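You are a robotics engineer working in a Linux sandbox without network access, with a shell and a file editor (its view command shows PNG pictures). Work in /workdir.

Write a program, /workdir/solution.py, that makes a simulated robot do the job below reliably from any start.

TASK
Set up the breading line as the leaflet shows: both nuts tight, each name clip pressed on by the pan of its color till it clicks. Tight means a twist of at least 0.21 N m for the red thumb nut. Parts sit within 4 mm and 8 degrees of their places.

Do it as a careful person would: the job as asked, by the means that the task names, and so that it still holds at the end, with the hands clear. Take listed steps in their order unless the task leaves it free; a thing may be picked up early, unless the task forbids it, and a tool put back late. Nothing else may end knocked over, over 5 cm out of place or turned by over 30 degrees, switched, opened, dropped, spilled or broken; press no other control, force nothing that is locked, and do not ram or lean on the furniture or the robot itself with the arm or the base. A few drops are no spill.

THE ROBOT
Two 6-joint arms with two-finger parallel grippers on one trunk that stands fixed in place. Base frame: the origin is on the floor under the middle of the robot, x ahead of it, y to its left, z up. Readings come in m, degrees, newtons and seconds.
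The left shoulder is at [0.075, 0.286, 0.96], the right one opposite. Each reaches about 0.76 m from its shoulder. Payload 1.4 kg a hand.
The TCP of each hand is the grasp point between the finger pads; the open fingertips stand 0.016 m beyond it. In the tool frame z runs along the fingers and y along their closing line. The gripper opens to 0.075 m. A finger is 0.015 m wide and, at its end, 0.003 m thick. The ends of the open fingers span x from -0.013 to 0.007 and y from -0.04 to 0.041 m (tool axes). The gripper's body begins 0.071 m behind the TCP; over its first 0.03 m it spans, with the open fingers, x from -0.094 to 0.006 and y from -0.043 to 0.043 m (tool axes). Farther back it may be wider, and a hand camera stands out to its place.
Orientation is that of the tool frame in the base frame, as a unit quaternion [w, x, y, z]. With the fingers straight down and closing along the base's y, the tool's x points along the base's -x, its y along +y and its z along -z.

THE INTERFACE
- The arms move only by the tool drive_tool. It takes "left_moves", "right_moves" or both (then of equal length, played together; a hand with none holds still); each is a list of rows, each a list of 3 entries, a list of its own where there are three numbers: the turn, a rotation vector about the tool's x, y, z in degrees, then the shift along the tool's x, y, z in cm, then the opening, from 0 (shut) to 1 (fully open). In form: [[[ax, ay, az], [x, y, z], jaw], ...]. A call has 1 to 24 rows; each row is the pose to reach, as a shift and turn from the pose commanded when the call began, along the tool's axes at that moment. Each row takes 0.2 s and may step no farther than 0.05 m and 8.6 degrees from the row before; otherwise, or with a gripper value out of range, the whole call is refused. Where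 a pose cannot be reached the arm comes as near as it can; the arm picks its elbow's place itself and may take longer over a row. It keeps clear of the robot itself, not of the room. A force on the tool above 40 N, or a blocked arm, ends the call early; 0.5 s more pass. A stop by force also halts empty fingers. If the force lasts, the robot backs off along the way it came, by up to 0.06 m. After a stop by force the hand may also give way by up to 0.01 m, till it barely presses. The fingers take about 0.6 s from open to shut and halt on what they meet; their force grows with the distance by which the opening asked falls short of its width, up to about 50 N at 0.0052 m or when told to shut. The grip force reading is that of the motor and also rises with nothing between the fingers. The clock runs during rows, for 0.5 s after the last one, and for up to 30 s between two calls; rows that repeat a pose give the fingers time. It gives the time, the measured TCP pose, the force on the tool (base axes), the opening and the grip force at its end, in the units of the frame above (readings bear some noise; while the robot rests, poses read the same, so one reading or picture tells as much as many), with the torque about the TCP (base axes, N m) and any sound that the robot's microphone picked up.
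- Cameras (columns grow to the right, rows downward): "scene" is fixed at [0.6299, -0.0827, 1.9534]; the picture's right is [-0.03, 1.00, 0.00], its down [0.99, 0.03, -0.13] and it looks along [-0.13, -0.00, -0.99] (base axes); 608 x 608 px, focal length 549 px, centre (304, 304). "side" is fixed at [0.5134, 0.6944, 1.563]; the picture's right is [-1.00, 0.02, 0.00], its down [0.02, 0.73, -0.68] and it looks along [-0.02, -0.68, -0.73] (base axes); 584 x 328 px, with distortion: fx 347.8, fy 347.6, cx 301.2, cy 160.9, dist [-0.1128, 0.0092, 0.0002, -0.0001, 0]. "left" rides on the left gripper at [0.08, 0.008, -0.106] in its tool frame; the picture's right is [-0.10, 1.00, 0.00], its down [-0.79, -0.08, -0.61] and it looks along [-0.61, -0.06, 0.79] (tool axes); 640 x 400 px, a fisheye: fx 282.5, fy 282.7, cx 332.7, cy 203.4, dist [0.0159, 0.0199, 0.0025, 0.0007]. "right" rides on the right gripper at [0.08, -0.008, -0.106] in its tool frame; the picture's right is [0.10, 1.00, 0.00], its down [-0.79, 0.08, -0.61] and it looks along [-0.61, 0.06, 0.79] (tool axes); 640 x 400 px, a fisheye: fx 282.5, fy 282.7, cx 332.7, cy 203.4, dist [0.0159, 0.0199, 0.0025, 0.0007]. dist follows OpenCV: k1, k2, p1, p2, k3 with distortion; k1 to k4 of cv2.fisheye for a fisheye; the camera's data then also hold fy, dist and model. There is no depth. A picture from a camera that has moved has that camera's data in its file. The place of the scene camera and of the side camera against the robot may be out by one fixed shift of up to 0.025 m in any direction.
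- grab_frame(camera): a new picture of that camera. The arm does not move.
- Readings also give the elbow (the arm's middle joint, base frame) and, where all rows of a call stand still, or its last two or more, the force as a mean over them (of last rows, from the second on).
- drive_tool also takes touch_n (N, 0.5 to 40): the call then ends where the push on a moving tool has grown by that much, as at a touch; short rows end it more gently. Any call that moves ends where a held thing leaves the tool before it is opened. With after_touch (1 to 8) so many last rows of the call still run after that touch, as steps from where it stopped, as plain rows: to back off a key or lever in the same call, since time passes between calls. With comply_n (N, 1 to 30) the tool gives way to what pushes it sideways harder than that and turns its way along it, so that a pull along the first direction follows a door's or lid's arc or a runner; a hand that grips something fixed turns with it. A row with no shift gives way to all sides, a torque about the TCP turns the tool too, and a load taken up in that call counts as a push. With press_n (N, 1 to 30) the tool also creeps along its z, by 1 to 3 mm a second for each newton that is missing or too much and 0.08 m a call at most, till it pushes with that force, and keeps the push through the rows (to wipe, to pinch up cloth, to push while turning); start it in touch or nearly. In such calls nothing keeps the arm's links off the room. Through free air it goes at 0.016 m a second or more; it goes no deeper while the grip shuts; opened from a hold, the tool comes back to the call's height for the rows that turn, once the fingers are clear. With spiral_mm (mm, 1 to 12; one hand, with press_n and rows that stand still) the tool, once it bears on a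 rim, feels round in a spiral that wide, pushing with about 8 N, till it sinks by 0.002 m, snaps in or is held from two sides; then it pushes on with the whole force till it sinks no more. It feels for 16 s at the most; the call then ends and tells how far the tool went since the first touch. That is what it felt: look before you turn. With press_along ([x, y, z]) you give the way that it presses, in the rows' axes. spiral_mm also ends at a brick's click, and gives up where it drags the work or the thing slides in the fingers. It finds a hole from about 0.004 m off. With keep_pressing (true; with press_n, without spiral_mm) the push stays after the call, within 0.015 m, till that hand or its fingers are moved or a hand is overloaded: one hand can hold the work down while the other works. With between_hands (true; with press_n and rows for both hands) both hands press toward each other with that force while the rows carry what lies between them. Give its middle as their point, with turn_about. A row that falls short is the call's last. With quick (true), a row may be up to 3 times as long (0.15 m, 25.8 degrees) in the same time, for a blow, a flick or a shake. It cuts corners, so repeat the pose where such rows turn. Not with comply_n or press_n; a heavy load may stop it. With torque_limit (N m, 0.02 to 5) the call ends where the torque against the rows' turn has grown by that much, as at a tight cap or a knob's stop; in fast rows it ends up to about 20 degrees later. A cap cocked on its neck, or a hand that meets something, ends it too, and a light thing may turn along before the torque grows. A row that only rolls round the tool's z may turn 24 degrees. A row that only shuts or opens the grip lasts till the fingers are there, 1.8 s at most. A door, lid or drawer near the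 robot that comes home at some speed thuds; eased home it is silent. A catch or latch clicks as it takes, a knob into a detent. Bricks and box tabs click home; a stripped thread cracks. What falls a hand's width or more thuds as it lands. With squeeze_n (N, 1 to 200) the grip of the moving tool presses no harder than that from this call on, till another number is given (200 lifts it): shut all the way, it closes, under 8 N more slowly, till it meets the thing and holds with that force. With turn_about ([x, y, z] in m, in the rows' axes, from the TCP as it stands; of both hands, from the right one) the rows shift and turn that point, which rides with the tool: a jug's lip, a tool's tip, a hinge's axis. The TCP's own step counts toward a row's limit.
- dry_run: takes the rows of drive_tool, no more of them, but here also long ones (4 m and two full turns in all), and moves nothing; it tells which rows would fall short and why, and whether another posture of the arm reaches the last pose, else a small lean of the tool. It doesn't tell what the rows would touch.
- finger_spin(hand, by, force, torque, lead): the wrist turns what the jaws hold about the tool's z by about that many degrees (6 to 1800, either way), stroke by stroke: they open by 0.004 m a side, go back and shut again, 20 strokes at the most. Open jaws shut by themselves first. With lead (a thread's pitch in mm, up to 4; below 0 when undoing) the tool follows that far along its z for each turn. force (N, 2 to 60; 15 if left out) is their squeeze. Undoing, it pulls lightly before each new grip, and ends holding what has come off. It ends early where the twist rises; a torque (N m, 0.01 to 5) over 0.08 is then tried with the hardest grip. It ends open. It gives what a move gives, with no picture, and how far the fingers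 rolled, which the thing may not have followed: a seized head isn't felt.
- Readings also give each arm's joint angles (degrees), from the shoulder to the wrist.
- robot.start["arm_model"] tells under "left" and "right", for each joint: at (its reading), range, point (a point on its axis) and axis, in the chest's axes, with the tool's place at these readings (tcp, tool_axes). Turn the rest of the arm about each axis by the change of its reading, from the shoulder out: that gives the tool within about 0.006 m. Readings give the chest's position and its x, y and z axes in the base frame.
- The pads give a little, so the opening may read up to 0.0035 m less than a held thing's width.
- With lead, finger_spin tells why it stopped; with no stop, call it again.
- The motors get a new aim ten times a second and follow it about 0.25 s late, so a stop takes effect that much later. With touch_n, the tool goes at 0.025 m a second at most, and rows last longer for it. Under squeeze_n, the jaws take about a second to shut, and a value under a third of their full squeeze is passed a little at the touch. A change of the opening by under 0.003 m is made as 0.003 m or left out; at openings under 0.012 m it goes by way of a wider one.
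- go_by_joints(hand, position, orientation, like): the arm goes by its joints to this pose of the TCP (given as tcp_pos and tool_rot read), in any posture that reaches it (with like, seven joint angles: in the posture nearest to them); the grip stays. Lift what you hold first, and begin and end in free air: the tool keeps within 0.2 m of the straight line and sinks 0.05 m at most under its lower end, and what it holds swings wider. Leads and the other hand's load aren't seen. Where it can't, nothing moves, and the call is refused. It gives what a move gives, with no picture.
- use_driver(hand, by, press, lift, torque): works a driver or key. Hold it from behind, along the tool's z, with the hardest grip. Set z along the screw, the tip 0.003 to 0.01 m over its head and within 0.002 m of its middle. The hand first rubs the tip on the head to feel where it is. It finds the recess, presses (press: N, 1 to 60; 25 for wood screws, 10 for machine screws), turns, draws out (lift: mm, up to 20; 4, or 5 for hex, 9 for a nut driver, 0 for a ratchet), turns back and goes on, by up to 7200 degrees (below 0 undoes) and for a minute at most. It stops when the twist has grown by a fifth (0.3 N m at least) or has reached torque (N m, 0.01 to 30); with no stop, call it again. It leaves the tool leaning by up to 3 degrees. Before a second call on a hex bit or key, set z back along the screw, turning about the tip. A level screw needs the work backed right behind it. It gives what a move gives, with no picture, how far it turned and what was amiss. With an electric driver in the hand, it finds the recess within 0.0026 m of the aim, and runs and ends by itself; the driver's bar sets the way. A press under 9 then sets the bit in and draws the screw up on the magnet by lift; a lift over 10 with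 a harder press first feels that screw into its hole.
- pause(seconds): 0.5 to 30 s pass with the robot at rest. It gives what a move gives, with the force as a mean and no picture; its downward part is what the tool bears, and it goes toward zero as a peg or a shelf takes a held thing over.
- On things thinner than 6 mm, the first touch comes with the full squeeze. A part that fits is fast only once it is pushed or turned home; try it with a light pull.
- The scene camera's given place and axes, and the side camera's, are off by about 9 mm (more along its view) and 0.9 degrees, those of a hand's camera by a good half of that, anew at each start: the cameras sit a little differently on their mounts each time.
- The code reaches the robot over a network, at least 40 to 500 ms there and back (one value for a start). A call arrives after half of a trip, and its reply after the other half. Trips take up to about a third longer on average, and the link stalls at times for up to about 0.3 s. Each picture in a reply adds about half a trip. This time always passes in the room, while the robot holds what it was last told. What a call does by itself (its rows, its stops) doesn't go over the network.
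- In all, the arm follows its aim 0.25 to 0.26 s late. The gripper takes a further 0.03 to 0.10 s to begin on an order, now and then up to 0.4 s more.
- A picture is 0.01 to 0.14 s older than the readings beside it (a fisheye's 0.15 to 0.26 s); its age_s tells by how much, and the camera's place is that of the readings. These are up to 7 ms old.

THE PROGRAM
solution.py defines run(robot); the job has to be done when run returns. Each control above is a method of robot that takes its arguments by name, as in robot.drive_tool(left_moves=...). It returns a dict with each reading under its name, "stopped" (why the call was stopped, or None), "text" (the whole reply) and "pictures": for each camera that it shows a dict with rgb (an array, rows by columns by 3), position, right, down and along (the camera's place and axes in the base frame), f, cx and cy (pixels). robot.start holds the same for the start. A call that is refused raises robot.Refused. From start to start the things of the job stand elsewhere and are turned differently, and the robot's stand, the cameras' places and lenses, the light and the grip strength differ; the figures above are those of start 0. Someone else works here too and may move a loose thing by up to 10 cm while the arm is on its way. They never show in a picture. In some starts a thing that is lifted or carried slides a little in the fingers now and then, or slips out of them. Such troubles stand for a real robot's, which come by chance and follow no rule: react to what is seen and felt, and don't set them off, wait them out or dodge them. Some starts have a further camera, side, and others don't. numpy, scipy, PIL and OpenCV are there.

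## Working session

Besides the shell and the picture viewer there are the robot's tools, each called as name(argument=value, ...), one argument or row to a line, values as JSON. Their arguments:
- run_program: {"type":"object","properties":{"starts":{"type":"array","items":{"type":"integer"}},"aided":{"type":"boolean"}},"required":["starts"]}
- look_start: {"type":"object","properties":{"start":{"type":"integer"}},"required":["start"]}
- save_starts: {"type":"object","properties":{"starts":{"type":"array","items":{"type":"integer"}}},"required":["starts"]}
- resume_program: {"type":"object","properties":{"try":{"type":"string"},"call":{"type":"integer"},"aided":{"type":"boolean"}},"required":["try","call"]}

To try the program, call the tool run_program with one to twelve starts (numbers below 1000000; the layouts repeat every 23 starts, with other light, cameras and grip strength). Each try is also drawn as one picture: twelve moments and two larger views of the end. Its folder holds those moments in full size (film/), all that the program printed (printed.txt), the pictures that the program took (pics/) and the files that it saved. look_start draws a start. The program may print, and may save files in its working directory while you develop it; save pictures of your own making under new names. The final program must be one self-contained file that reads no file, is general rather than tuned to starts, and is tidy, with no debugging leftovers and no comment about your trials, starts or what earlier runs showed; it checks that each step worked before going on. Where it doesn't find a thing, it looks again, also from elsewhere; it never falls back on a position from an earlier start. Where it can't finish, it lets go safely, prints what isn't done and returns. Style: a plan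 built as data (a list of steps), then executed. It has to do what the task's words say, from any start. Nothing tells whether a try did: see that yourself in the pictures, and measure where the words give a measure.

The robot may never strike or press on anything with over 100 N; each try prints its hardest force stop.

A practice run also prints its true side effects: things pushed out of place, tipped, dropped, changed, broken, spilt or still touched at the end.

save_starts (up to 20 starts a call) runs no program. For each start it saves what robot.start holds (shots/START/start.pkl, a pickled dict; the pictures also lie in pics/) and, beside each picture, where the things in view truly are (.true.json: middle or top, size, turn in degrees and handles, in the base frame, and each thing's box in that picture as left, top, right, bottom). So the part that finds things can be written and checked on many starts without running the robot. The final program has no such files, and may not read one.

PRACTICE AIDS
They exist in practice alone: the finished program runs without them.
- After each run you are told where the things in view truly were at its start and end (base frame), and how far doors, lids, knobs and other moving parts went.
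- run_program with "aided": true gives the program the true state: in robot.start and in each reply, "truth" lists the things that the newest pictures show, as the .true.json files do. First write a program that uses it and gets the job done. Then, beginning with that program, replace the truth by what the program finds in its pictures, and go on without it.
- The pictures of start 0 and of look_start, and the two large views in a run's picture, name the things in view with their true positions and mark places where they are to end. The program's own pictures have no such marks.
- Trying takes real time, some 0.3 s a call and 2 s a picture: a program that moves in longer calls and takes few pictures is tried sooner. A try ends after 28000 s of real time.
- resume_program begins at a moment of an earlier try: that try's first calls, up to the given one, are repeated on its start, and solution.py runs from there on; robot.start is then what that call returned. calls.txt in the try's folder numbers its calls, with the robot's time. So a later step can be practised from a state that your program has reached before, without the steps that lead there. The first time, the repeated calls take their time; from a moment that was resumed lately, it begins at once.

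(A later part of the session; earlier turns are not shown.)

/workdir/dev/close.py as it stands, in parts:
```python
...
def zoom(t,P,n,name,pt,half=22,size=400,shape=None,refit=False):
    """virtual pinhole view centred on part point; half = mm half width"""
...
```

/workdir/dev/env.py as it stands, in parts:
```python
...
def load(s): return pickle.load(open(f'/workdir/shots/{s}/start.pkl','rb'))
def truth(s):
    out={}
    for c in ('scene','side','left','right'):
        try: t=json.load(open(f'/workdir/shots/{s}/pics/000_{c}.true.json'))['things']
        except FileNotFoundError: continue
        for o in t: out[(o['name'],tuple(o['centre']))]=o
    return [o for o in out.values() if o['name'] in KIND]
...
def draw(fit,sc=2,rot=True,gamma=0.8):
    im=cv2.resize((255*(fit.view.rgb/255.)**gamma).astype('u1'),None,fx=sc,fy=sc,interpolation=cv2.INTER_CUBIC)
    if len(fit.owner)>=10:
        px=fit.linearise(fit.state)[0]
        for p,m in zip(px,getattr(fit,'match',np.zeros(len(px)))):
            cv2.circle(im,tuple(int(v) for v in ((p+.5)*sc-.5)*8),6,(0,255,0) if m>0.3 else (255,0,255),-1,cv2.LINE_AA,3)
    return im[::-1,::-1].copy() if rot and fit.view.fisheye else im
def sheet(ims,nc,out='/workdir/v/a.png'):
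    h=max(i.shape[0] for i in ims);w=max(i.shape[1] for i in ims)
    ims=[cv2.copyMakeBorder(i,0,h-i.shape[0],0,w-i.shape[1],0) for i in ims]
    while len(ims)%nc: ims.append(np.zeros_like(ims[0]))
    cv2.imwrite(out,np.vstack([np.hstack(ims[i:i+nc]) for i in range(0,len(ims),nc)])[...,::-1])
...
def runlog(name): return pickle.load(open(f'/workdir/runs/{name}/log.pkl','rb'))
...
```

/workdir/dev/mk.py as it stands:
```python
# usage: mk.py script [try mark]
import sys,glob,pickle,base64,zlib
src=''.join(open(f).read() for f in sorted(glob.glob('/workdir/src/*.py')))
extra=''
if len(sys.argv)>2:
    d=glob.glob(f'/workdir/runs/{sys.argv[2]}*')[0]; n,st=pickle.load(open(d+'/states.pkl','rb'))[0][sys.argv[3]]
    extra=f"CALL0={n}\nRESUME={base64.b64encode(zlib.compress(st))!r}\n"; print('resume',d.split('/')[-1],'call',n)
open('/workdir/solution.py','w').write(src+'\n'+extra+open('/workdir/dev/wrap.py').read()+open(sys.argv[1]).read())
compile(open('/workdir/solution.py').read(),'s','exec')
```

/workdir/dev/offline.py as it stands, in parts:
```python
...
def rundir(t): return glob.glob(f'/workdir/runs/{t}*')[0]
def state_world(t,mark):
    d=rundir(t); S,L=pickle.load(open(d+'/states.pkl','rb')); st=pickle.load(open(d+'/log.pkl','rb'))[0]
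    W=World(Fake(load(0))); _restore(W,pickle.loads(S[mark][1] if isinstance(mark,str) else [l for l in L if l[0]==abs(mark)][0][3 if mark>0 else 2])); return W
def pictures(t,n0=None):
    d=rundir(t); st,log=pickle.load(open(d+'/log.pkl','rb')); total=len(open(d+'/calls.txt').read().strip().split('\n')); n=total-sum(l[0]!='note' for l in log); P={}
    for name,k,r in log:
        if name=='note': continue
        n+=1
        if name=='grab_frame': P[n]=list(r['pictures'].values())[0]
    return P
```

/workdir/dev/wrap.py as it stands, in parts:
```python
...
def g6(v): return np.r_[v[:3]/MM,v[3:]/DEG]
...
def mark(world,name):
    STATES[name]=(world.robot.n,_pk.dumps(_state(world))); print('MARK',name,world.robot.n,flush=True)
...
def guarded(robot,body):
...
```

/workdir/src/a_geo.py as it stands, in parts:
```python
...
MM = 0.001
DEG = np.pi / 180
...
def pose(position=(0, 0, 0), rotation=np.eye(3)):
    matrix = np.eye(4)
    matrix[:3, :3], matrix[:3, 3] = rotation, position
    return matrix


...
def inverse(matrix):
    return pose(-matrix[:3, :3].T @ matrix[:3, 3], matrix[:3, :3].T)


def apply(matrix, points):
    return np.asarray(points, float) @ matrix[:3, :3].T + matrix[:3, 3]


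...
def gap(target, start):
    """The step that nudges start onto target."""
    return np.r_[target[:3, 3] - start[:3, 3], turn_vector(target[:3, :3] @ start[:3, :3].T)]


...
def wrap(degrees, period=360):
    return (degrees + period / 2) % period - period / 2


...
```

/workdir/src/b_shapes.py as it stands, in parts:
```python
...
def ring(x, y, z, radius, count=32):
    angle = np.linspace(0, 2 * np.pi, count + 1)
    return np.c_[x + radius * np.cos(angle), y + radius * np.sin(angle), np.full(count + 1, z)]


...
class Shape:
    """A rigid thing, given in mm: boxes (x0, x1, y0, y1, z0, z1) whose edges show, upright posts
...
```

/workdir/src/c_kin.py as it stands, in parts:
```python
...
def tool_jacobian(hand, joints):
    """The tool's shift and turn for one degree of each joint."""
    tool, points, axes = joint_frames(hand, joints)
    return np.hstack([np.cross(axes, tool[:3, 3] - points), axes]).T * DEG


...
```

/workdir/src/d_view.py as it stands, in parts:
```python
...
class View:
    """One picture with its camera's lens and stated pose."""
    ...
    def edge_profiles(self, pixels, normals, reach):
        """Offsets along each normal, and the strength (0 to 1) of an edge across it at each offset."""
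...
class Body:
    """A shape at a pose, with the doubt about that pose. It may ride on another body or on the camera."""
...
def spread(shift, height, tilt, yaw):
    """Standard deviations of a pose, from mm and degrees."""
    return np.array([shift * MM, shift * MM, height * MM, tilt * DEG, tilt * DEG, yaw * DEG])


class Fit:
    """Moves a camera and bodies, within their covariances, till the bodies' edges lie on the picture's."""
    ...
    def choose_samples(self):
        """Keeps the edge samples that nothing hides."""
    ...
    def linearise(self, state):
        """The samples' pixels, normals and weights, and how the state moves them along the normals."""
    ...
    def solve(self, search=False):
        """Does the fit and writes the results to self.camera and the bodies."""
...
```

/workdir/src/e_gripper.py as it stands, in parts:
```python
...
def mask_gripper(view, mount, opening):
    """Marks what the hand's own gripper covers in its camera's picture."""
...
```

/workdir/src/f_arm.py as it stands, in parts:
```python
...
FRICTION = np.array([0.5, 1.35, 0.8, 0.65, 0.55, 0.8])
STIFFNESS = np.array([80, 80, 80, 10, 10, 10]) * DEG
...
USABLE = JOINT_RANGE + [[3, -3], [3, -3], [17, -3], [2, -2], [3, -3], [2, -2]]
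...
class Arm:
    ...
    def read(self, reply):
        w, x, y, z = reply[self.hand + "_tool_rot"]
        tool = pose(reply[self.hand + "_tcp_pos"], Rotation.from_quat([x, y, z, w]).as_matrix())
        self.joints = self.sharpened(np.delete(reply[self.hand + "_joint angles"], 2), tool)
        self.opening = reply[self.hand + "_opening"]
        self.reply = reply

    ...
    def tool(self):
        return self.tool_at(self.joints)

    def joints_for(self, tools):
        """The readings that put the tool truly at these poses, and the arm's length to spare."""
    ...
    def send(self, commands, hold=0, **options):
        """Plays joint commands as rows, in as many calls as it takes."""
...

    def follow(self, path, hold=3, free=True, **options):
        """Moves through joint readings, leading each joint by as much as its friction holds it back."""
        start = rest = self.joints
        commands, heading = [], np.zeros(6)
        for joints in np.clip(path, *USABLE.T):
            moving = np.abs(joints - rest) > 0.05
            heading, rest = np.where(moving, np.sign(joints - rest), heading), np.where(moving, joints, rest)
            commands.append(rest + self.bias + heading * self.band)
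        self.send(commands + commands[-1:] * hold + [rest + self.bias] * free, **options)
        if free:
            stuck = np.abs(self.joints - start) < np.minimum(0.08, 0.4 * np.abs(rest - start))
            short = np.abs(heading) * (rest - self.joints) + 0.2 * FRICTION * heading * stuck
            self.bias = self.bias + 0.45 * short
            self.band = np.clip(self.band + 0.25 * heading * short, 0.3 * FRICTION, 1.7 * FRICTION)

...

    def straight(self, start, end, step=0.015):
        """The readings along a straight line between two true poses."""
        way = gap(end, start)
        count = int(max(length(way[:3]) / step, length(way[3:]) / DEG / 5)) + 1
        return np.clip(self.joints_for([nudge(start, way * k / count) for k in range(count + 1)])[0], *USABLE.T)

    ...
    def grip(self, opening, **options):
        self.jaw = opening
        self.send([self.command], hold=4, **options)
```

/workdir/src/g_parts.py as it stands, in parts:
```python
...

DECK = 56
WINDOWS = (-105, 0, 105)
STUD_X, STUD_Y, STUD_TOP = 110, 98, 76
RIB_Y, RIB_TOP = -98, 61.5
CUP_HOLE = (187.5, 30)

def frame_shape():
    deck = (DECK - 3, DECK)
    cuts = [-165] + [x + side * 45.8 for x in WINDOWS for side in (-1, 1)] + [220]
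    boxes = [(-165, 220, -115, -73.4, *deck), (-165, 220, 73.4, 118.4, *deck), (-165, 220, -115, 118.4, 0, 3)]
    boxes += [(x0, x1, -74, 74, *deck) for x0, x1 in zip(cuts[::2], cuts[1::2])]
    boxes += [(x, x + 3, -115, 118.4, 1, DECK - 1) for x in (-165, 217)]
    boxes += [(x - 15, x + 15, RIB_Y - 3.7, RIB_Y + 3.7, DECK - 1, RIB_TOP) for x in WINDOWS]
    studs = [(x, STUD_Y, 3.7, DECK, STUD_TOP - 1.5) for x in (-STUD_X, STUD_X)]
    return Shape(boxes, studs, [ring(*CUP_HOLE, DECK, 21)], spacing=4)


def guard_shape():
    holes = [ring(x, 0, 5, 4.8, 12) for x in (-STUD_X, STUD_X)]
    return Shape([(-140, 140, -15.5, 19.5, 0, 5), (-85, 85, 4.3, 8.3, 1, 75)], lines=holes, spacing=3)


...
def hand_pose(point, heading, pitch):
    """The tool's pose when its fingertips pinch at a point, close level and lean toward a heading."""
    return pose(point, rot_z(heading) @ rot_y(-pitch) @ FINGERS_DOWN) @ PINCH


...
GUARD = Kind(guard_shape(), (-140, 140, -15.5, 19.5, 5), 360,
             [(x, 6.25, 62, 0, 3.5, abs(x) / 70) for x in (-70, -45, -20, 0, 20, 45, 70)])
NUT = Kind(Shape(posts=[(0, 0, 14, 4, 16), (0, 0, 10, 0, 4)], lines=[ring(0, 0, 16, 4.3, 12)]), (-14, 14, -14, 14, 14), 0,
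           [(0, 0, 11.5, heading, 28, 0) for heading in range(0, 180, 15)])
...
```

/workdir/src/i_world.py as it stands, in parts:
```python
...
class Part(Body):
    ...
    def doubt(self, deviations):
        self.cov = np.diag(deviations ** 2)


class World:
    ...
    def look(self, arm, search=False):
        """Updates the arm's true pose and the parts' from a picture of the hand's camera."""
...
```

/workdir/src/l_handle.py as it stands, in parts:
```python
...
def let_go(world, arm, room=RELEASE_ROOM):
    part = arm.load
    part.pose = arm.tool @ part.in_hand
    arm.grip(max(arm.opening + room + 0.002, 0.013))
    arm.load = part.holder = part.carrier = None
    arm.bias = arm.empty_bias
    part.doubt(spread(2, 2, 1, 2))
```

resume_program(
  try="021_start21",
  call=72,
  aided=true,
)

```text
start 21: the program ran to its end; ended at 235 s after 32 calls; force stops 0; side effects: bl nut0 is still touched; picture: runs/023_start21/film.png
truly, at the start (base frame, m): breading frame middle [0.571, 0.168, 0.778], turned -91.0 degrees; white breading pan middle [0.464, 0.555, 0.765], turned 10.0 degrees; yellow breading pan middle [0.638, 0.485, 0.765], turned -68.0 degrees; orange breading pan middle [0.324, 0.551, 0.765], turned -4.0 degrees; sifting grid middle [0.664, -0.127, 0.761], turned 148.0 degrees; draining grid middle [0.463, -0.118, 0.761], turned 158.0 degrees; drip bridge middle [0.536, -0.301, 0.755], turned -83.0 degrees; drip bridge middle [0.294, -0.069, 0.755], turned -172.0 degrees; fork cup middle [0.453, -0.235, 0.782], turned 120.0 degrees; splash guard middle [0.363, 0.183, 0.777], turned -91.0 degrees; starch name clip middle [0.271, 0.207, 0.747], turned 174.0 degrees; egg name clip middle [0.27, 0.286, 0.747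], turned 91.0 degrees; crumbs name clip middle [0.275, 0.147, 0.747], turned 106.0 degrees; red thumb nut middle [0.321, 0.404, 0.748], turned -36.0 degrees; red thumb nut middle [0.302, 0.074, 0.748], turned 37.0 degrees
truly, at the end (base frame, m): breading frame middle [0.571, 0.168, 0.778], turned -91.0 degrees; white breading pan middle [0.464, 0.555, 0.765], turned 10.0 degrees; yellow breading pan middle [0.638, 0.485, 0.765], turned -68.0 degrees; orange breading pan middle [0.324, 0.551, 0.765], turned -4.0 degrees; sifting grid middle [0.664, -0.127, 0.761], turned 148.0 degrees; draining grid middle [0.463, -0.118, 0.761], turned 158.0 degrees; drip bridge middle [0.536, -0.301, 0.755], turned -83.0 degrees; drip bridge middle [0.294, -0.069, 0.755], turned -172.0 degrees; fork cup middle [0.453, -0.235, 0.782], turned 120.0 degrees; splash guard middle [0.67, 0.194, 0.835], turned -91.0 degrees; starch name clip middle [0.271, 0.207, 0.747], turned 174.0 degrees; egg name clip middle [0.27, 0.286, 0.747], turned 91.0 degrees; crumbs name clip middle [0.275, 0.147, 0.747], turned 106.0 degrees; red thumb nut middle [0.67, 0.304, 0.819], turned -146.0 degrees; red thumb nut middle [0.302, 0.074, 0.748], turned 37.0 degrees; breading line leaflet middle [0.854, 0.284, 0.873], turned -89.0 degrees
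  look 76 [ 2.6 -5.  -0.7 -0.3 -0.3 -0.3] frame 0.54/74 nut 1 0.63/60
  look 80 [ 1.2 -2.6 -0.6 -0.3 -0.6 -0.4] frame 0.46/54 nut 1 0.58/62
  look 84 [ 1.2 -3.1  0.3 -0.4 -0.4 -0.1] frame 0.54/52 nut 1 0.63/62
  look 87 [ 1.5 -1.8  0.3 -0.3 -0.3 -0.1] frame 0.63/67 nut 1 0.59/43
0.0266 [ 0.1 -0.3  0.7 -0.1  0.7 -0.4]
MARK nut held 87
  look 90 [-4.  -0.6 -1.4 -0.2  0.4  0.2] frame 0.63/429 nut 1 0.69/43
True [ -0.2  -0.2   7.3  -0.1   0.  -16.9]
  look 92 [-2.5 -0.3 -1.4 -0.3  0.4  0.2] frame 0.62/416 nut 1 0.64/42
seen [ -0.1   0.4   7.9   0.1   0.  -16.9]
False [ -0.1   0.5   4.7   0.4  -0.3 -16.3]
  look 96 [-1.2 -0.2 -0.8 -0.3  0.3  0. ] frame 0.61/413 nut 1 0.66/42
seen [  0.    1.5   5.6   0.7  -0.2 -16.4]
False [ -0.4   0.8   4.7   0.5  -0.1 -16.7]
  look 100 [-0.9 -0.2 -0.7 -0.2  0.3  0.1] frame 0.61/412 nut 1 0.65/42
seen [ -0.4   1.4   5.2   0.7   0.  -16.6]
MARK nut over 100
down [ -0.1   0.6  -3.6   0.6  -0.  -17. ]
  look 102 [-0.4 -0.7  0.2 -0.1  0.3  0.1] frame 0.62/413 nut 1 0.64/42
seen [  0.4   1.9  -2.2   0.6   0.  -17. ] [{'centre': [0.668, 0.304, 0.824], 'yaw': -144.0, 'tilt': 1, 'foot_top_z': [0.816, 0.832]}]
push [  0.6   2.   -8.7   0.5  -0.  -17.4] [-4.3, -1.2, 6.7]
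  look 104 [ 0.2 -0.4  1.  -0.2  0.   0. ] frame 0.63/411 nut 1 0.61/42
seen [  1.1   3.7  -6.9   0.7  -0.  -17.6] [{'centre': [0.67, 0.304, 0.819], 'yaw': -146.0, 'tilt': 0, 'foot_top_z': [0.811, 0.827]}]
MARK nut on 104
```

```bash
cd /workdir && export OMP_NUM_THREADS=1 OPENBLAS_NUM_THREADS=1 && cat > /tmp/x.py <<'E'
import cv2,numpy as np
d='/workdir/runs/023_start21/fit/'
a=cv2.imread(d+'0102.jpg')
c=[cv2.resize(cv2.imread(d+f'{n:04d}.jpg')[330:560,500:820],None,fx=1.333,fy=1.333,interpolation=cv2.INTER_CUBIC)[:306,:426] for n in(96,102,104)]
b=np.hstack(c); b=cv2.copyMakeBorder(b,0,0,0,1280-b.shape[1],0)
cv2.imwrite('/workdir/v/a.png',np.vstack([a,b]))
E
python /tmp/x.py
```

```text
(no output)
```

View /workdir/v/a.png

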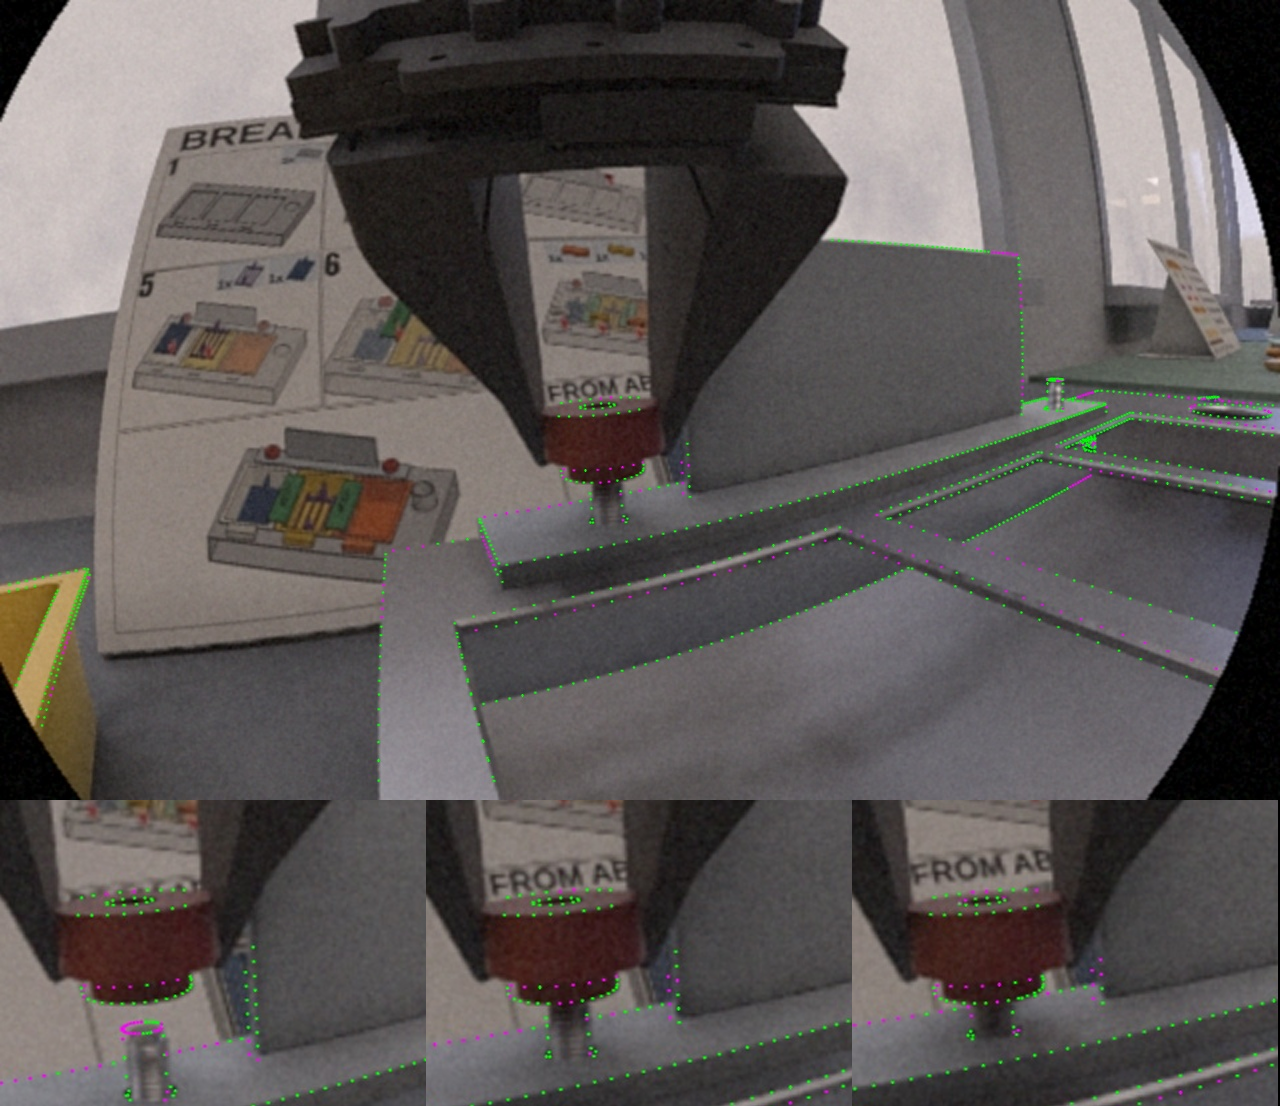

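```bash
cd /workdir && export OMP_NUM_THREADS=1 OPENBLAS_NUM_THREADS=1 && cat > /tmp/x.py <<'E'
exec(open('/workdir/dev/offline.py').read())
st,log=runlog('023_start21')
t=[r['truth'] for n,k,r in log if r and r.get('truth')][-1]
for o in t: print({k:v for k,v in o.items() if k!='box'})
P=pictures('020'); L=pickle.load(open(rundir('020')+'/states.pkl','rb'))[1]
th=truth(21)
for n,hand,_,_ in L:
    if n>87: break
    W=state_world('020',n); arm=[a for a in W.arms if a.hand==hand][0]
    if W.frame.seen<100: continue
    v=View(P[n]); mask_gripper(v,arm.mount,arm.opening); cam=arm.tool@arm.mount
    for p in W.parts.values(): p.doubt(spread(.7,.05,.05,.4))
    W.frame.doubt(spread(1,3,.05,.4))
    f=Fit(v,cam,np.diag(spread(2,2,.5,.5)**2),list(W.parts.values())).solve()
    print(n,'z %.2f +- %.2f'%(W.frame.pose[2,3]/MM-740,np.sqrt(W.frame.cov[2,2])/MM),end='; ')
E
python /tmp/x.py
```

```text
{'name': 'breading frame', 'centre': [0.571, 0.168, 0.778], 'size': [0.385, 0.233, 0.076], 'yaw': -91.0, 'tilt': 0, 'foot_top_z': [0.74, 0.816]}
{'name': 'white breading pan', 'centre': [0.464, 0.555, 0.765], 'size': [0.101, 0.156, 0.05], 'yaw': 10.0, 'tilt': 0, 'foot_top_z': [0.74, 0.79]}
{'name': 'yellow breading pan', 'centre': [0.638, 0.485, 0.765], 'size': [0.101, 0.156, 0.05], 'yaw': -68.0, 'tilt': 0, 'foot_top_z': [0.74, 0.79]}
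{'name': 'orange breading pan', 'centre': [0.324, 0.551, 0.765], 'size': [0.101, 0.156, 0.05], 'yaw': -4.0, 'tilt': 0, 'foot_top_z': [0.74, 0.79]}
{'name': 'sifting grid', 'centre': [0.664, -0.127, 0.761], 'size': [0.067, 0.12, 0.042], 'yaw': 148.0, 'tilt': 0, 'foot_top_z': [0.74, 0.782]}
{'name': 'draining grid', 'centre': [0.463, -0.118, 0.761], 'size': [0.067, 0.12, 0.042], 'yaw': 158.0, 'tilt': 0, 'foot_top_z': [0.74, 0.782]}
{'name': 'drip bridge', 'centre': [0.536, -0.301, 0.755], 'size': [0.033, 0.12, 0.03], 'yaw': -83.0, 'tilt': 0, 'foot_top_z': [0.74, 0.77]}
{'name': 'drip bridge', 'centre': [0.294, -0.069, 0.755], 'size': [0.033, 0.12, 0.03], 'yaw': -172.0, 'tilt': 0, 'foot_top_z': [0.74, 0.77]}
{'name': 'fork cup', 'centre': [0.453, -0.235, 0.782], 'size': [0.039, 0.039, 0.085], 'yaw': 120.0, 'tilt': 0, 'foot_top_z': [0.74, 0.825]}
{'name': 'splash guard', 'centre': [0.67, 0.194, 0.835], 'size': [0.28, 0.035, 0.075], 'yaw': -91.0, 'tilt': 0, 'foot_top_z': [0.798, 0.873]}
{'name': 'starch name clip', 'centre': [0.271, 0.207, 0.747], 'size': [0.052, 0.02, 0.014], 'yaw': 174.0, 'tilt': 0, 'foot_top_z': [0.74, 0.754]}
{'name': 'egg name clip', 'centre': [0.27, 0.286, 0.747], 'size': [0.052, 0.02, 0.014], 'yaw': 91.0, 'tilt': 0, 'foot_top_z': [0.74, 0.754]}
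{'name': 'crumbs name clip', 'centre': [0.275, 0.147, 0.747], 'size': [0.052, 0.02, 0.014], 'yaw': 106.0, 'tilt': 0, 'foot_top_z': [0.74, 0.754]}
{'name': 'red thumb nut', 'centre': [0.67, 0.304, 0.819], 'size': [0.028, 0.028, 0.016], 'yaw': -146.0, 'tilt': 0, 'foot_top_z': [0.811, 0.827]}
{'name': 'red thumb nut', 'centre': [0.302, 0.074, 0.748], 'size': [0.028, 0.028, 0.016], 'yaw': 37.0, 'tilt': 0, 'foot_top_z': [0.74, 0.756]}
{'name': 'breading line leaflet', 'centre': [0.854, 0.284, 0.873], 'size': [0.42, 0.193, 0.265], 'yaw': -89.0, 'tilt': 0, 'foot_top_z': [0.74, 1.005]}
24 z 0.69 +- 0.36; 26 z 0.48 +- 0.62; 28 z 0.56 +- 0.45; 30 z 1.29 +- 0.29; 32 z 1.75 +- 0.24; 34 z 1.50 +- 0.28; 37 z 0.96 +- 0.28; 39 z 0.76 +- 0.30; 42 z -0.45 +- 0.33; 44 z -0.29 +- 0.29; 46 z 0.95 +- 0.21; 48 z 0.71 +- 0.21; 50 z 0.88 +- 0.29; 52 z 0.90 +- 0.19; 54 z 0.90 +- 0.33; 56 z 0.43 +- 0.47; 58 z -0.83 +- 0.39; 64 z 0.91 +- 0.25; 66 z 1.44 +- 0.24; 68 z 0.70 +- 0.21; 70 z 1.03 +- 0.29; 76 z 0.95 +- 0.27; 79 z 0.70 +- 0.29; 81 z 2.23 +- 0.18; 83 z 0.90 +- 0.23; 85 z 0.27 +- 0.45; 87 z 1.31 +- 0.28; 
```

```bash
cd /workdir && export OMP_NUM_THREADS=1 OPENBLAS_NUM_THREADS=1 && cat > /tmp/x.py <<'E'
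exec(open('/workdir/dev/close.py').read())
P=pictures('023'); z=lambda *a,**k:zoom('023',P,*a,**k)
ims=[z(90,'frame',(-120,85,62),35,600),z(96,'frame',(-120,85,62),35,600)]
P2=pictures('020'); ims+=[zoom('020',P2,52,'frame',(-165,-115,20),50,600),zoom('020',P2,66,'frame',(220,-115,20),50,600)]
sheet(ims,2)
E
python /tmp/x.py
```

```text
(no output)
```

View /workdir/v/a.png

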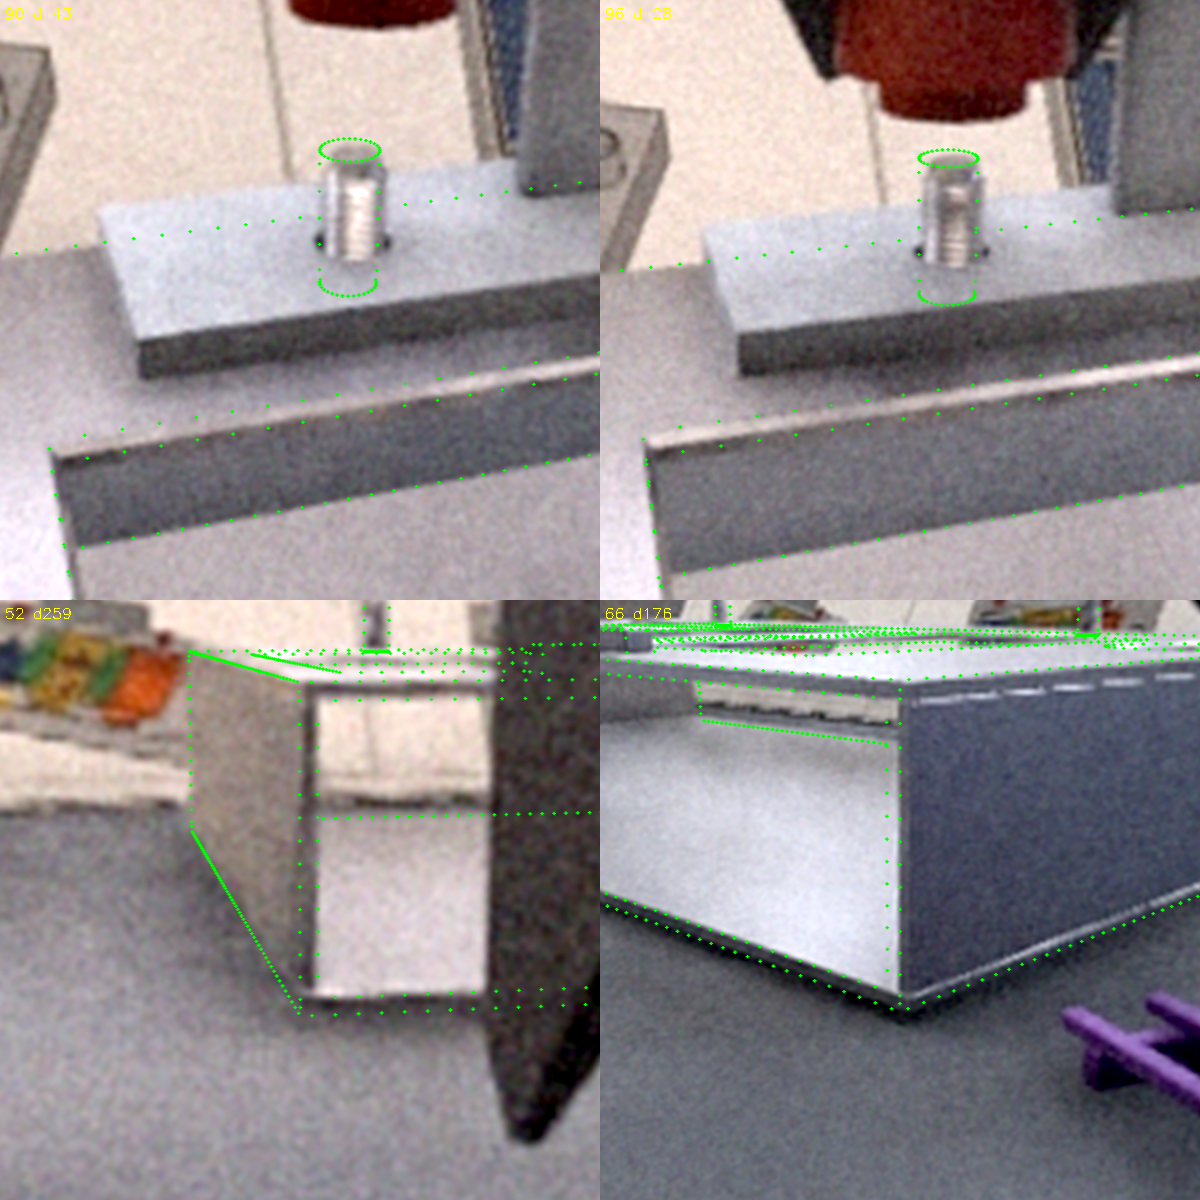

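```bash
cd /workdir && export OMP_NUM_THREADS=1 OPENBLAS_NUM_THREADS=1 && cat > /tmp/x.py <<'E'
exec(open('/workdir/dev/close.py').read())
P=pictures('023'); P.update(pictures('021'))
for t,n in (('021',72),('023',90),('023',96),('023',102),('023',104)):
    W=state_world(t,n); arm=W.arms[0]; v=View(P[n]); mask_gripper(v,arm.mount,arm.opening); cam=arm.tool@arm.mount; F=W.frame
    fr=Body('frame',F.shape,F.pose,np.zeros(6)); g=Body('g',GUARD.shape,F.pose@pose((0,.098,.0565)),spread(1,1.5,.3,.2)); 
    bs=[fr,g]
    if t=='023': bs.append(Body('n',NUT.shape,W.parts['nut 1'].pose,spread(3,3,1,0)))
    f=Fit(v,cam,np.diag(spread(4,4,1,1)**2),bs).solve(True)
    print(n,g6(gap(f.camera,cam)),[ (b.name,round(b.agreement,2),(inverse(F.pose)@b.pose)[:3,3]/MM, np.sqrt(np.diag(b.cov))[:3]/MM) for b in bs[1:]],round(fr.agreement,2))
    if n==104: cv2.imwrite('/workdir/v/a.png',draw(f,4)[600:1500,700:2500,::-1])
E
python /tmp/x.py
```

```text
72 [-0.99  0.46 -0.68 -0.16 -0.08  0.11] [('g', np.float64(0.74), array([ 0.62, 98.42, 56.23]), array([0.16, 0.81, 0.58]))] 0.67
90 [-0.54 -0.12 -0.09  0.02 -0.12  0.06] [('g', np.float64(0.54), array([ 1.02, 98.27, 55.61]), array([0.29, 0.15, 0.15])), ('n', np.float64(0.71), array([-109.16,   90.45,   94.84]), array([1.09, 0.46, 0.27]))] 0.63
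96 [ 0.37 -0.03  0.08  0.01  0.09  0.01] [('g', np.float64(0.55), array([ 0.97, 99.02, 55.74]), array([0.31, 0.15, 0.14])), ('n', np.float64(0.66), array([-108.02,  100.05,   81.34]), array([1.09, 0.45, 0.24]))] 0.61
102 [ 0.82 -0.    0.1  -0.    0.19 -0.  ] [('g', np.float64(0.55), array([ 0.83, 99.99, 55.44]), array([0.33, 0.16, 0.14])), ('n', np.float64(0.64), array([-108.87,  101.98,   73.16]), array([1.11, 0.51, 0.25]))] 0.62
104 [ 0.47  0.04  0.02 -0.02  0.1  -0.01] [('g', np.float64(0.54), array([ 0.7 , 99.81, 55.65]), array([0.34, 0.16, 0.14])), ('n', np.float64(0.66), array([-108.36,  103.57,   68.55]), array([1.12, 0.5 , 0.24]))] 0.63
```

View /workdir/v/a.png

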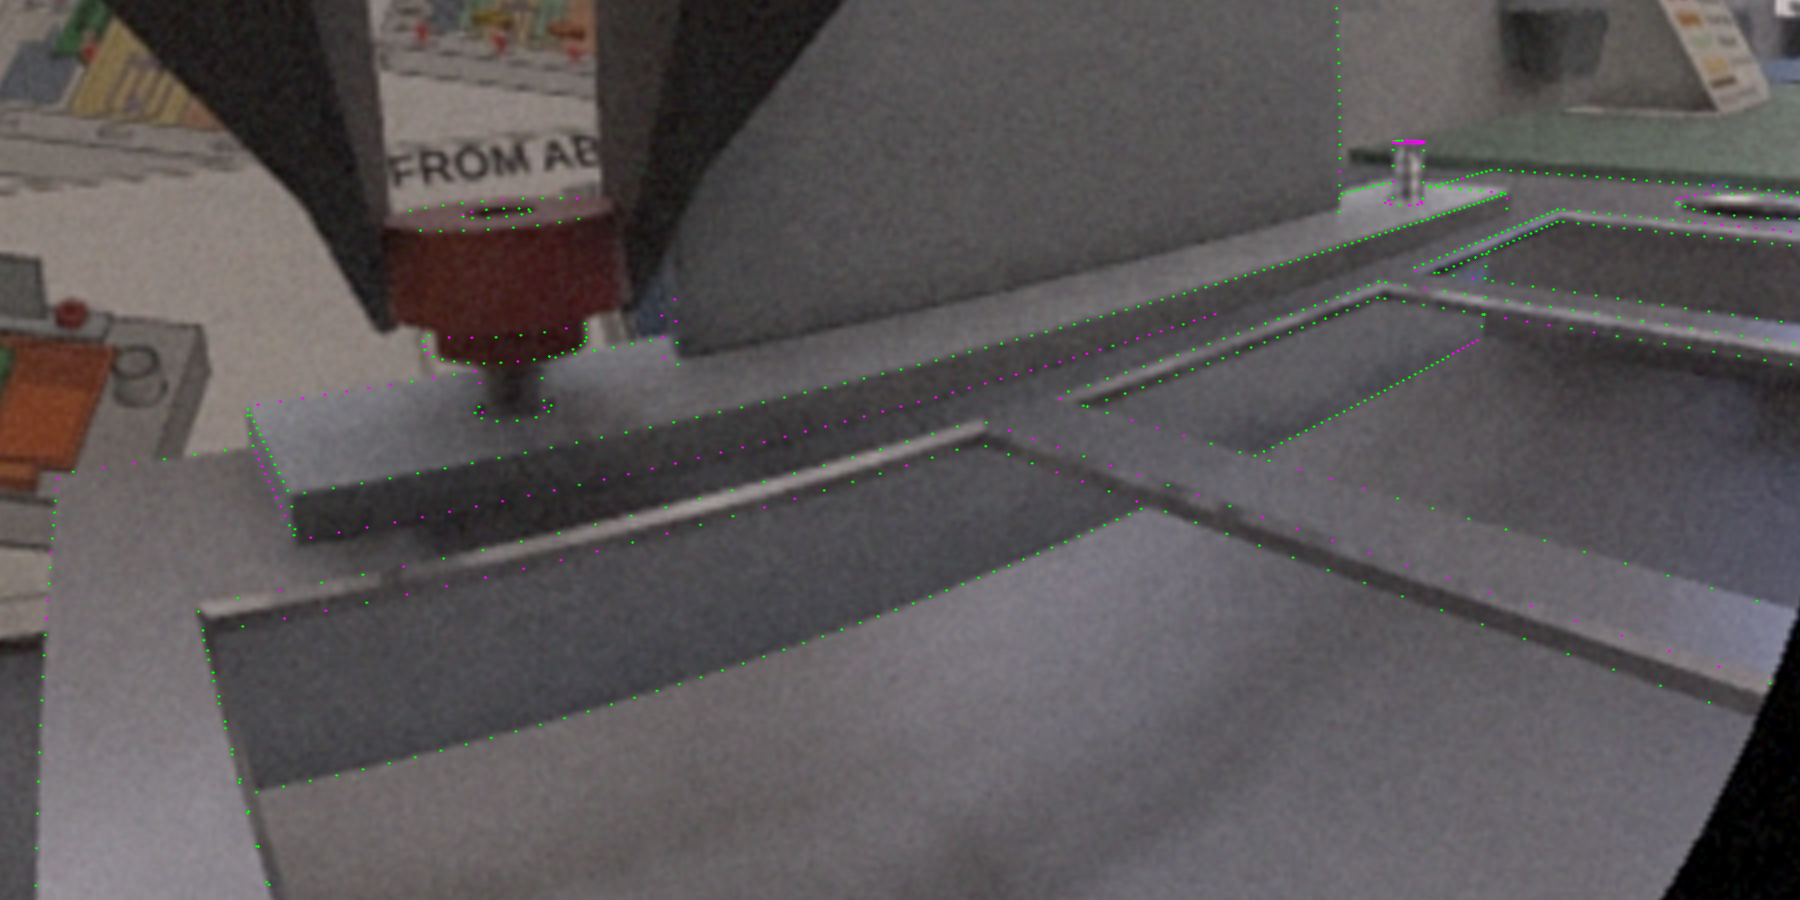

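```bash
cd /workdir && export OMP_NUM_THREADS=1 OPENBLAS_NUM_THREADS=1 && cat > dev/dims3.py <<'E'
exec(open('/workdir/dev/close.py').read())
def sharp(view,cam,sh,at):
    g=Fit(view,cam,np.zeros((6,6)),[Body('f',sh,at,np.zeros(6))]); g.choose_samples()
    if len(g.owner)<3: return 0
    px,nm,w,_=g.linearise(g.state); off,st=view.edge_profiles(px,nm,3)
    k=np.exp(-0.5*(off/0.5)**2); return (w*((st*k).sum(1)/k.sum()-st.mean(1))).sum()
def descend(par,make,cases,doubt,cam_doubt,step=.4,rounds=2):
    for it in range(rounds):
        sh=make(NS(par)); fits=[]
        for v,cam,at in cases:
            b=Body('f',sh,at,doubt); f=Fit(v,cam,np.diag(cam_doubt**2),[b]).solve(); fits.append((v,f.camera,b.pose))
        for k in par:
            ds=np.arange(-2,3)*step; sc=[]
            for d in ds:
                sh=make(NS({**par,k:par[k]+d})); sc.append(sum(sharp(v,c,sh,at) for v,c,at in fits))
            sc=np.array(sc); i=sc.argmax(); d=ds[i] if i in(0,4) else ds[i]+step/2*(sc[i+1]-sc[i-1])/(2*sc[i]-sc[i-1]-sc[i+1])
            par[k]=round(par[k]+d,2)
            if it==rounds-1: print(k,par[k],(sc-sc.max()).round(0),flush=True)
def case(t,P,n):
    W=state_world(t,n); hand=[l for l in pickle.load(open(rundir(t)+'/states.pkl','rb'))[1] if l[0]==n][0][1]
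    arm=[a for a in W.arms if a.hand==hand][0]; v=View(P[n]); mask_gripper(v,arm.mount,arm.opening); return W,v,arm.tool@arm.mount
E
cat > /tmp/x.py <<'E'
exec(open('/workdir/dev/dims3.py').read())
P=pictures('020'); Q=pictures('023'); cases=[]
for n in (50,52,54,56): W,v,c=case('020',P,n); cases.append((v,c,W.parts['nut 1'].pose))
for n in (79,81): W,v,c=case('020',P,n); cases.append((v,c,W.parts['nut 2'].pose))
for n in (76,80,84): W,v,c=case('023',Q,n); cases.append((v,c,W.parts['nut 1'].pose))
W,v,c=case('023',Q,104); cases+=[(v,c,W.frame.pose@pose((-.11,.098,.069)))]*3
descend(dict(r=13.8,rc=9.4,z=4,h=16,hr=4.1),lambda p:Shape(posts=[(0,0,p.r,p.z,p.h),(0,0,p.rc,0,p.z)],lines=[ring(0,0,p.h,p.hr,12)],spacing=1),cases,spread(.4,.3,.1,0),np.zeros(6),.25,3)
cases=[]
for n in (24,26,28,30,34,39,46,48,52,64,66,68,70,81,87): W,v,c=case('020',P,n); cases.append((v,c,W.frame.pose@pose((0,0,-.002))))
def mk(p):
    z=(58-p.dt,58); xs=[-165]+[c+s*p.wx for c in(-105,0,105) for s in(-1,1)]+[220]
    b=[(-165,220,-115,-p.wy,*z),(-165,220,p.wy,p.y1,*z)]+[(xs[i],xs[i+1],-p.wy-1,p.wy+1,*z) for i in range(0,8,2)]
    b+=[(-165,220,-115,p.y1,p.f0,p.f1),(-165,p.wt-165,-115,p.y1,p.f1-1,57),(220-p.wt,220,-115,p.y1,p.f1-1,57)]
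    b+=[(c-15,c+15,-98-p.rw,-98+p.rw,57,58+p.rh) for c in(-105,0,105)]
    return Shape(b,[(s*110,98,p.sr,58,p.st) for s in(-1,1)],spacing=2)
descend(dict(dt=2.6,wx=45.8,wy=73.4,y1=118.3,f0=2,f1=5,wt=2.8,rw=3.7,rh=5.4,sr=3.8,st=75.5),mk,cases,np.zeros(6),spread(2,2,.5,.5),.5,3)
E
python /tmp/x.py
```

```text
r 13.84 [-22.  -6.   0.  -3. -15.]
rc 9.36 [-0. -0.  0. -1. -3.]
z 4.75 [-12.  -4.   0.  -2.  -8.]
h 15.96 [-32.  -9.   0.  -6. -26.]
hr 4.49 [-2. -1.  0. -1. -4.]
dt 2.59 [-255.  -86.    0.  -81. -197.]
wx 45.57 [ -95.  -35.    0.  -58. -123.]
wy 73.68 [-144.  -44.    0.  -31.  -98.]
y1 117.74 [-43.  -6.   0. -22. -73.]
f0 4.58 [-127.  -62.  -21.    0.  -11.]
f1 5.37 [-457. -447.    0.  -12. -118.]
wt 2.71 [-23.  -6.   0. -10. -29.]
rw 3.78 [-33. -12.   0.  -7. -28.]
rh 5.59 [-45. -11.   0.  -8. -31.]
sr 3.22 [-21.  -7.   0.  -7. -12.]
st 76.09 [-5. -2.  0. -2. -5.]
```

```bash
cd /workdir && export OMP_NUM_THREADS=1 OPENBLAS_NUM_THREADS=1 && python - <<'E'
s=open('src/g_parts.py').read()
s=s.replace("DECK = 56","DECK, FLOOR = 58, 5").replace("RIB_Y, RIB_TOP = -98, 61.5","RIB_Y, RIB_TOP = -98, 63.5")
a=s.index("def frame_shape"); b=s.index("def guard_shape")
s=s[:a]+'''def frame_shape():
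    deck = (DECK - 2.6, DECK)
    cuts = [-165] + [x + side * 45.6 for x in WINDOWS for side in (-1, 1)] + [220]
    boxes = [(-165, 220, -115, -73.5, *deck), (-165, 220, 73.5, 118, *deck), (-165, 220, -115, 118, 2.3, FLOOR)]
    boxes += [(x0, x1, -74, 74, *deck) for x0, x1 in zip(cuts[::2], cuts[1::2])]
    boxes += [(x, x + 2.7, -115, 118, 3, DECK - 1) for x in (-165, 217.3)]
    boxes += [(x - 15, x + 15, RIB_Y - 3.75, RIB_Y + 3.75, DECK - 1, RIB_TOP) for x in WINDOWS]
    studs = [(x, STUD_Y, 3.7, DECK, STUD_TOP) for x in (-STUD_X, STUD_X)]
    return Shape(boxes, studs, [ring(*CUP_HOLE, DECK, 21)], spacing=4)


'''+s[b:]
s=s.replace("posts=[(0, 0, 14, 4, 16), (0, 0, 10, 0, 4)], lines=[ring(0, 0, 16, 4.3, 12)]","posts=[(0, 0, 13.8, 4.7, 16), (0, 0, 9.4, 0, 4.7)], lines=[ring(0, 0, 16, 4.4, 12)]")
open('src/g_parts.py','w').write(s)
s=open('src/f_arm.py').read()
a=s.index("    def follow"); b=s.index("    def straight")
s=s[:a]+'''    def commands_for(self, path):
        """Commands for a path of readings, each joint leading by as much as its friction holds it back."""
        rest, heading, commands = self.joints, np.zeros(6), []
        for joints in np.clip(path, *USABLE.T):
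            moving = np.abs(joints - rest) > 0.05
            heading, rest = np.where(moving, np.sign(joints - rest), heading), np.where(moving, joints, rest)
            commands.append(rest + self.bias + heading * self.band)
        return commands, rest, heading

    def follow(self, path, hold=3, **options):
        """Moves through free air, and learns from where the joints come to rest."""
        start = self.joints
        commands, rest, heading = self.commands_for(path)
        self.send(commands + commands[-1:] * hold + [rest + self.bias], **options)
        stuck = np.abs(self.joints - start) < np.minimum(0.08, 0.4 * np.abs(rest - start))
        short = np.abs(heading) * (rest - self.joints) + 0.2 * FRICTION * heading * stuck
        self.bias = self.bias + 0.45 * short
        self.band = np.clip(self.band + 0.25 * heading * short, 0.3 * FRICTION, 1.7 * FRICTION)

    def bear(self, path, forces, hold=3, **options):
        """Moves in touch with something, with one force on it throughout or one for each step."""
        forces = np.broadcast_to(forces, (len(path), 3))
        efforts = [force @ tool_jacobian(self.hand, joints)[:3] / DEG / STIFFNESS for joints, force in zip(path, forces)]
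        self.send(np.add(self.commands_for(path)[0], efforts), hold, **options)

    def relax(self):
        self.send(np.linspace(self.command, self.joints + self.bias, 4)[1:], hold=1)

'''+s[b:]
open('src/f_arm.py','w').write(s)
s=open('dev/wrap.py').read()
open('dev/wrap.py','w').write(s)
E
cat > dev/e10.py <<'E'
VERBOSE=True
def tr(world,name='red thumb nut'):
    return [(o['foot_top_z'][0],o['yaw'],o['tilt']) for o in (world.robot.truth or []) if o['name']==name and o['centre'][0]>0.5]
def body(world):
    n=world.parts['nut 1']; F=world.frame; arm=world.arms[0]; FOCUS[0]=n; np.set_printoptions(precision=2)
    world.parts['guard'].pose=F.pose@pose((0,.098,.058)); n.doubt(spread(3,3,1,0)); world.look(arm,True)
    def path(a,b,z): return arm.joints_for([hand_pose(apply(F.pose,(-0.11,0.098,z+0.0115)),h,46) for h in np.linspace(a,b,7)])[0]
    z=0.071
    for k in range(12):
        p=path(-18,-50,z); arm.bear(p,(0,0,-3)); lag=p[-1]-arm.joints
        let_go(world,arm) if arm.load else arm.grip(0.035)
        n.pose=F.pose@pose((-0.11,0.098,z)) ; n.doubt(spread(.5,2,.2,0)); n.carrier='frame'
        arm.relax()
        arm.follow(path(-50,-18,z)); miss=g6(gap(arm.tool,hand_pose(apply(F.pose,(-0.11,0.098,z+0.0115)),-18,46)))
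        if k%3==0:
            world.look(arm); z=(inverse(F.pose)@n.pose)[2,3]; print('   z',round(z,4),tr(world))
        arm.grip(0,squeeze_n=30); print(k,'lag',lag,'miss',miss[:3],arm.opening)
    mark(world,'nut going')
def run(robot): guarded(robot,body)
E
python dev/mk.py dev/e10.py 023 "nut on"
```

```text
resume 023_start21 call 104
```

resume_program(
  try="023_start21",
  call=104,
  aided=true,
)

```text
start 21: the program ran to its end; ended at 380 s after 65 calls; force stops 0; side effects: bl nut0 is still touched; picture: runs/024_start21/film.png
truly, at the start (base frame, m): breading frame middle [0.571, 0.168, 0.778], turned -91.0 degrees; white breading pan middle [0.464, 0.555, 0.765], turned 10.0 degrees; yellow breading pan middle [0.638, 0.485, 0.765], turned -68.0 degrees; orange breading pan middle [0.324, 0.551, 0.765], turned -4.0 degrees; sifting grid middle [0.664, -0.127, 0.761], turned 148.0 degrees; draining grid middle [0.463, -0.118, 0.761], turned 158.0 degrees; drip bridge middle [0.536, -0.301, 0.755], turned -83.0 degrees; drip bridge middle [0.294, -0.069, 0.755], turned -172.0 degrees; fork cup middle [0.453, -0.235, 0.782], turned 120.0 degrees; splash guard middle [0.363, 0.183, 0.777], turned -91.0 degrees; starch name clip middle [0.271, 0.207, 0.747], turned 174.0 degrees; egg name clip middle [0.27, 0.286, 0.747], turned 91.0 degrees; crumbs name clip middle [0.275, 0.147, 0.747], turned 106.0 degrees; red thumb nut middle [0.321, 0.404, 0.748], turned -36.0 degrees; red thumb nut middle [0.302, 0.074, 0.748], turned 37.0 degrees
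truly, at the end (base frame, m): breading frame middle [0.57, 0.167, 0.778], turned -91.0 degrees; white breading pan middle [0.464, 0.555, 0.765], turned 10.0 degrees; yellow breading pan middle [0.638, 0.485, 0.765], turned -68.0 degrees; orange breading pan middle [0.324, 0.551, 0.765], turned -4.0 degrees; sifting grid middle [0.664, -0.127, 0.761], turned 148.0 degrees; draining grid middle [0.463, -0.118, 0.761], turned 158.0 degrees; drip bridge middle [0.536, -0.301, 0.755], turned -83.0 degrees; drip bridge middle [0.294, -0.069, 0.755], turned -172.0 degrees; fork cup middle [0.453, -0.235, 0.782], turned 120.0 degrees; splash guard middle [0.668, 0.192, 0.835], turned -91.0 degrees; starch name clip middle [0.271, 0.207, 0.747], turned 174.0 degrees; egg name clip middle [0.27, 0.286, 0.747], turned 91.0 degrees; crumbs name clip middle [0.275, 0.147, 0.747], turned 106.0 degrees; red thumb nut middle [0.668, 0.303, 0.818], turned -123.0 degrees; red thumb nut middle [0.302, 0.074, 0.748], turned 37.0 degrees; breading line leaflet middle [0.854, 0.284, 0.873], turned -89.0 degrees
  look 105 [-0.65 -0.67  2.45 -0.36  0.1   0.12] frame 0.63/410 nut 1 0.70/43
  look 110 [-1.84  1.37  0.13 -0.15  0.52  0.35] frame 0.61/404 nut 1 0.69/51
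   z 0.0715 [(0.811, -179.0, 0)]
0 lag [-0.2  -0.29  0.86 -0.7   0.2  -0.57] miss [-3.03  2.01 -4.33] 0.0266
1 lag [-0.04 -0.05 -0.73 -0.79 -2.04 -0.61] miss [ 0.87  2.36 -1.28] 0.0266
2 lag [-0.23 -1.04  2.24 -2.15 -1.28 -0.53] miss [ 0.66  2.34 -0.05] 0.0266
  look 126 [-1.89  0.74  0.15 -0.12  0.46  0.36] frame 0.65/404 nut 1 0.69/54
   z 0.0712 [(0.811, 99.0, 0)]
3 lag [-0.24 -0.06  0.39 -0.84 -1.32 -1.08] miss [0.41 1.46 1.73] 0.027
4 lag [-0.11  0.11  0.32 -0.97 -0.7  -0.4 ] miss [-1.09  0.64 -0.34] 0.027
5 lag [-0.06 -1.03  2.48 -2.6  -0.99 -0.29] miss [ 0.87 -0.67 -0.37] 0.027
  look 142 [-1.3   0.62 -0.04 -0.14  0.26  0.25] frame 0.65/411 nut 1 0.71/62
   z 0.0709 [(0.811, 26.0, 0)]
6 lag [-0.29 -0.39  0.91 -1.08 -1.09 -0.9 ] miss [-0.43 -0.47 -0.17] 0.0263
7 lag [-0.17  0.39 -0.48 -0.29 -0.89 -0.72] miss [-0.23 -0.11  0.2 ] 0.0266
8 lag [-0.24  0.01  0.32 -0.95 -1.21 -0.72] miss [-0.27  0.17 -0.16] 0.0266
  look 158 [-1.12  0.16  0.03 -0.12  0.25  0.2 ] frame 0.64/414 nut 1 0.69/61
   z 0.0706 [(0.811, -59.0, 0)]
9 lag [-0.18 -0.05  0.29 -0.82 -1.02 -0.43] miss [-0.04 -0.53 -0.47] 0.0266
10 lag [-0.28 -0.17  0.66 -1.26 -1.22 -0.61] miss [-0.34 -0.23 -0.16] 0.0266
11 lag [-0.2  -0.64  1.69 -1.94 -1.08 -0.69] miss [ 0.34  0.38 -0.28] 0.0263
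MARK nut going 169
```

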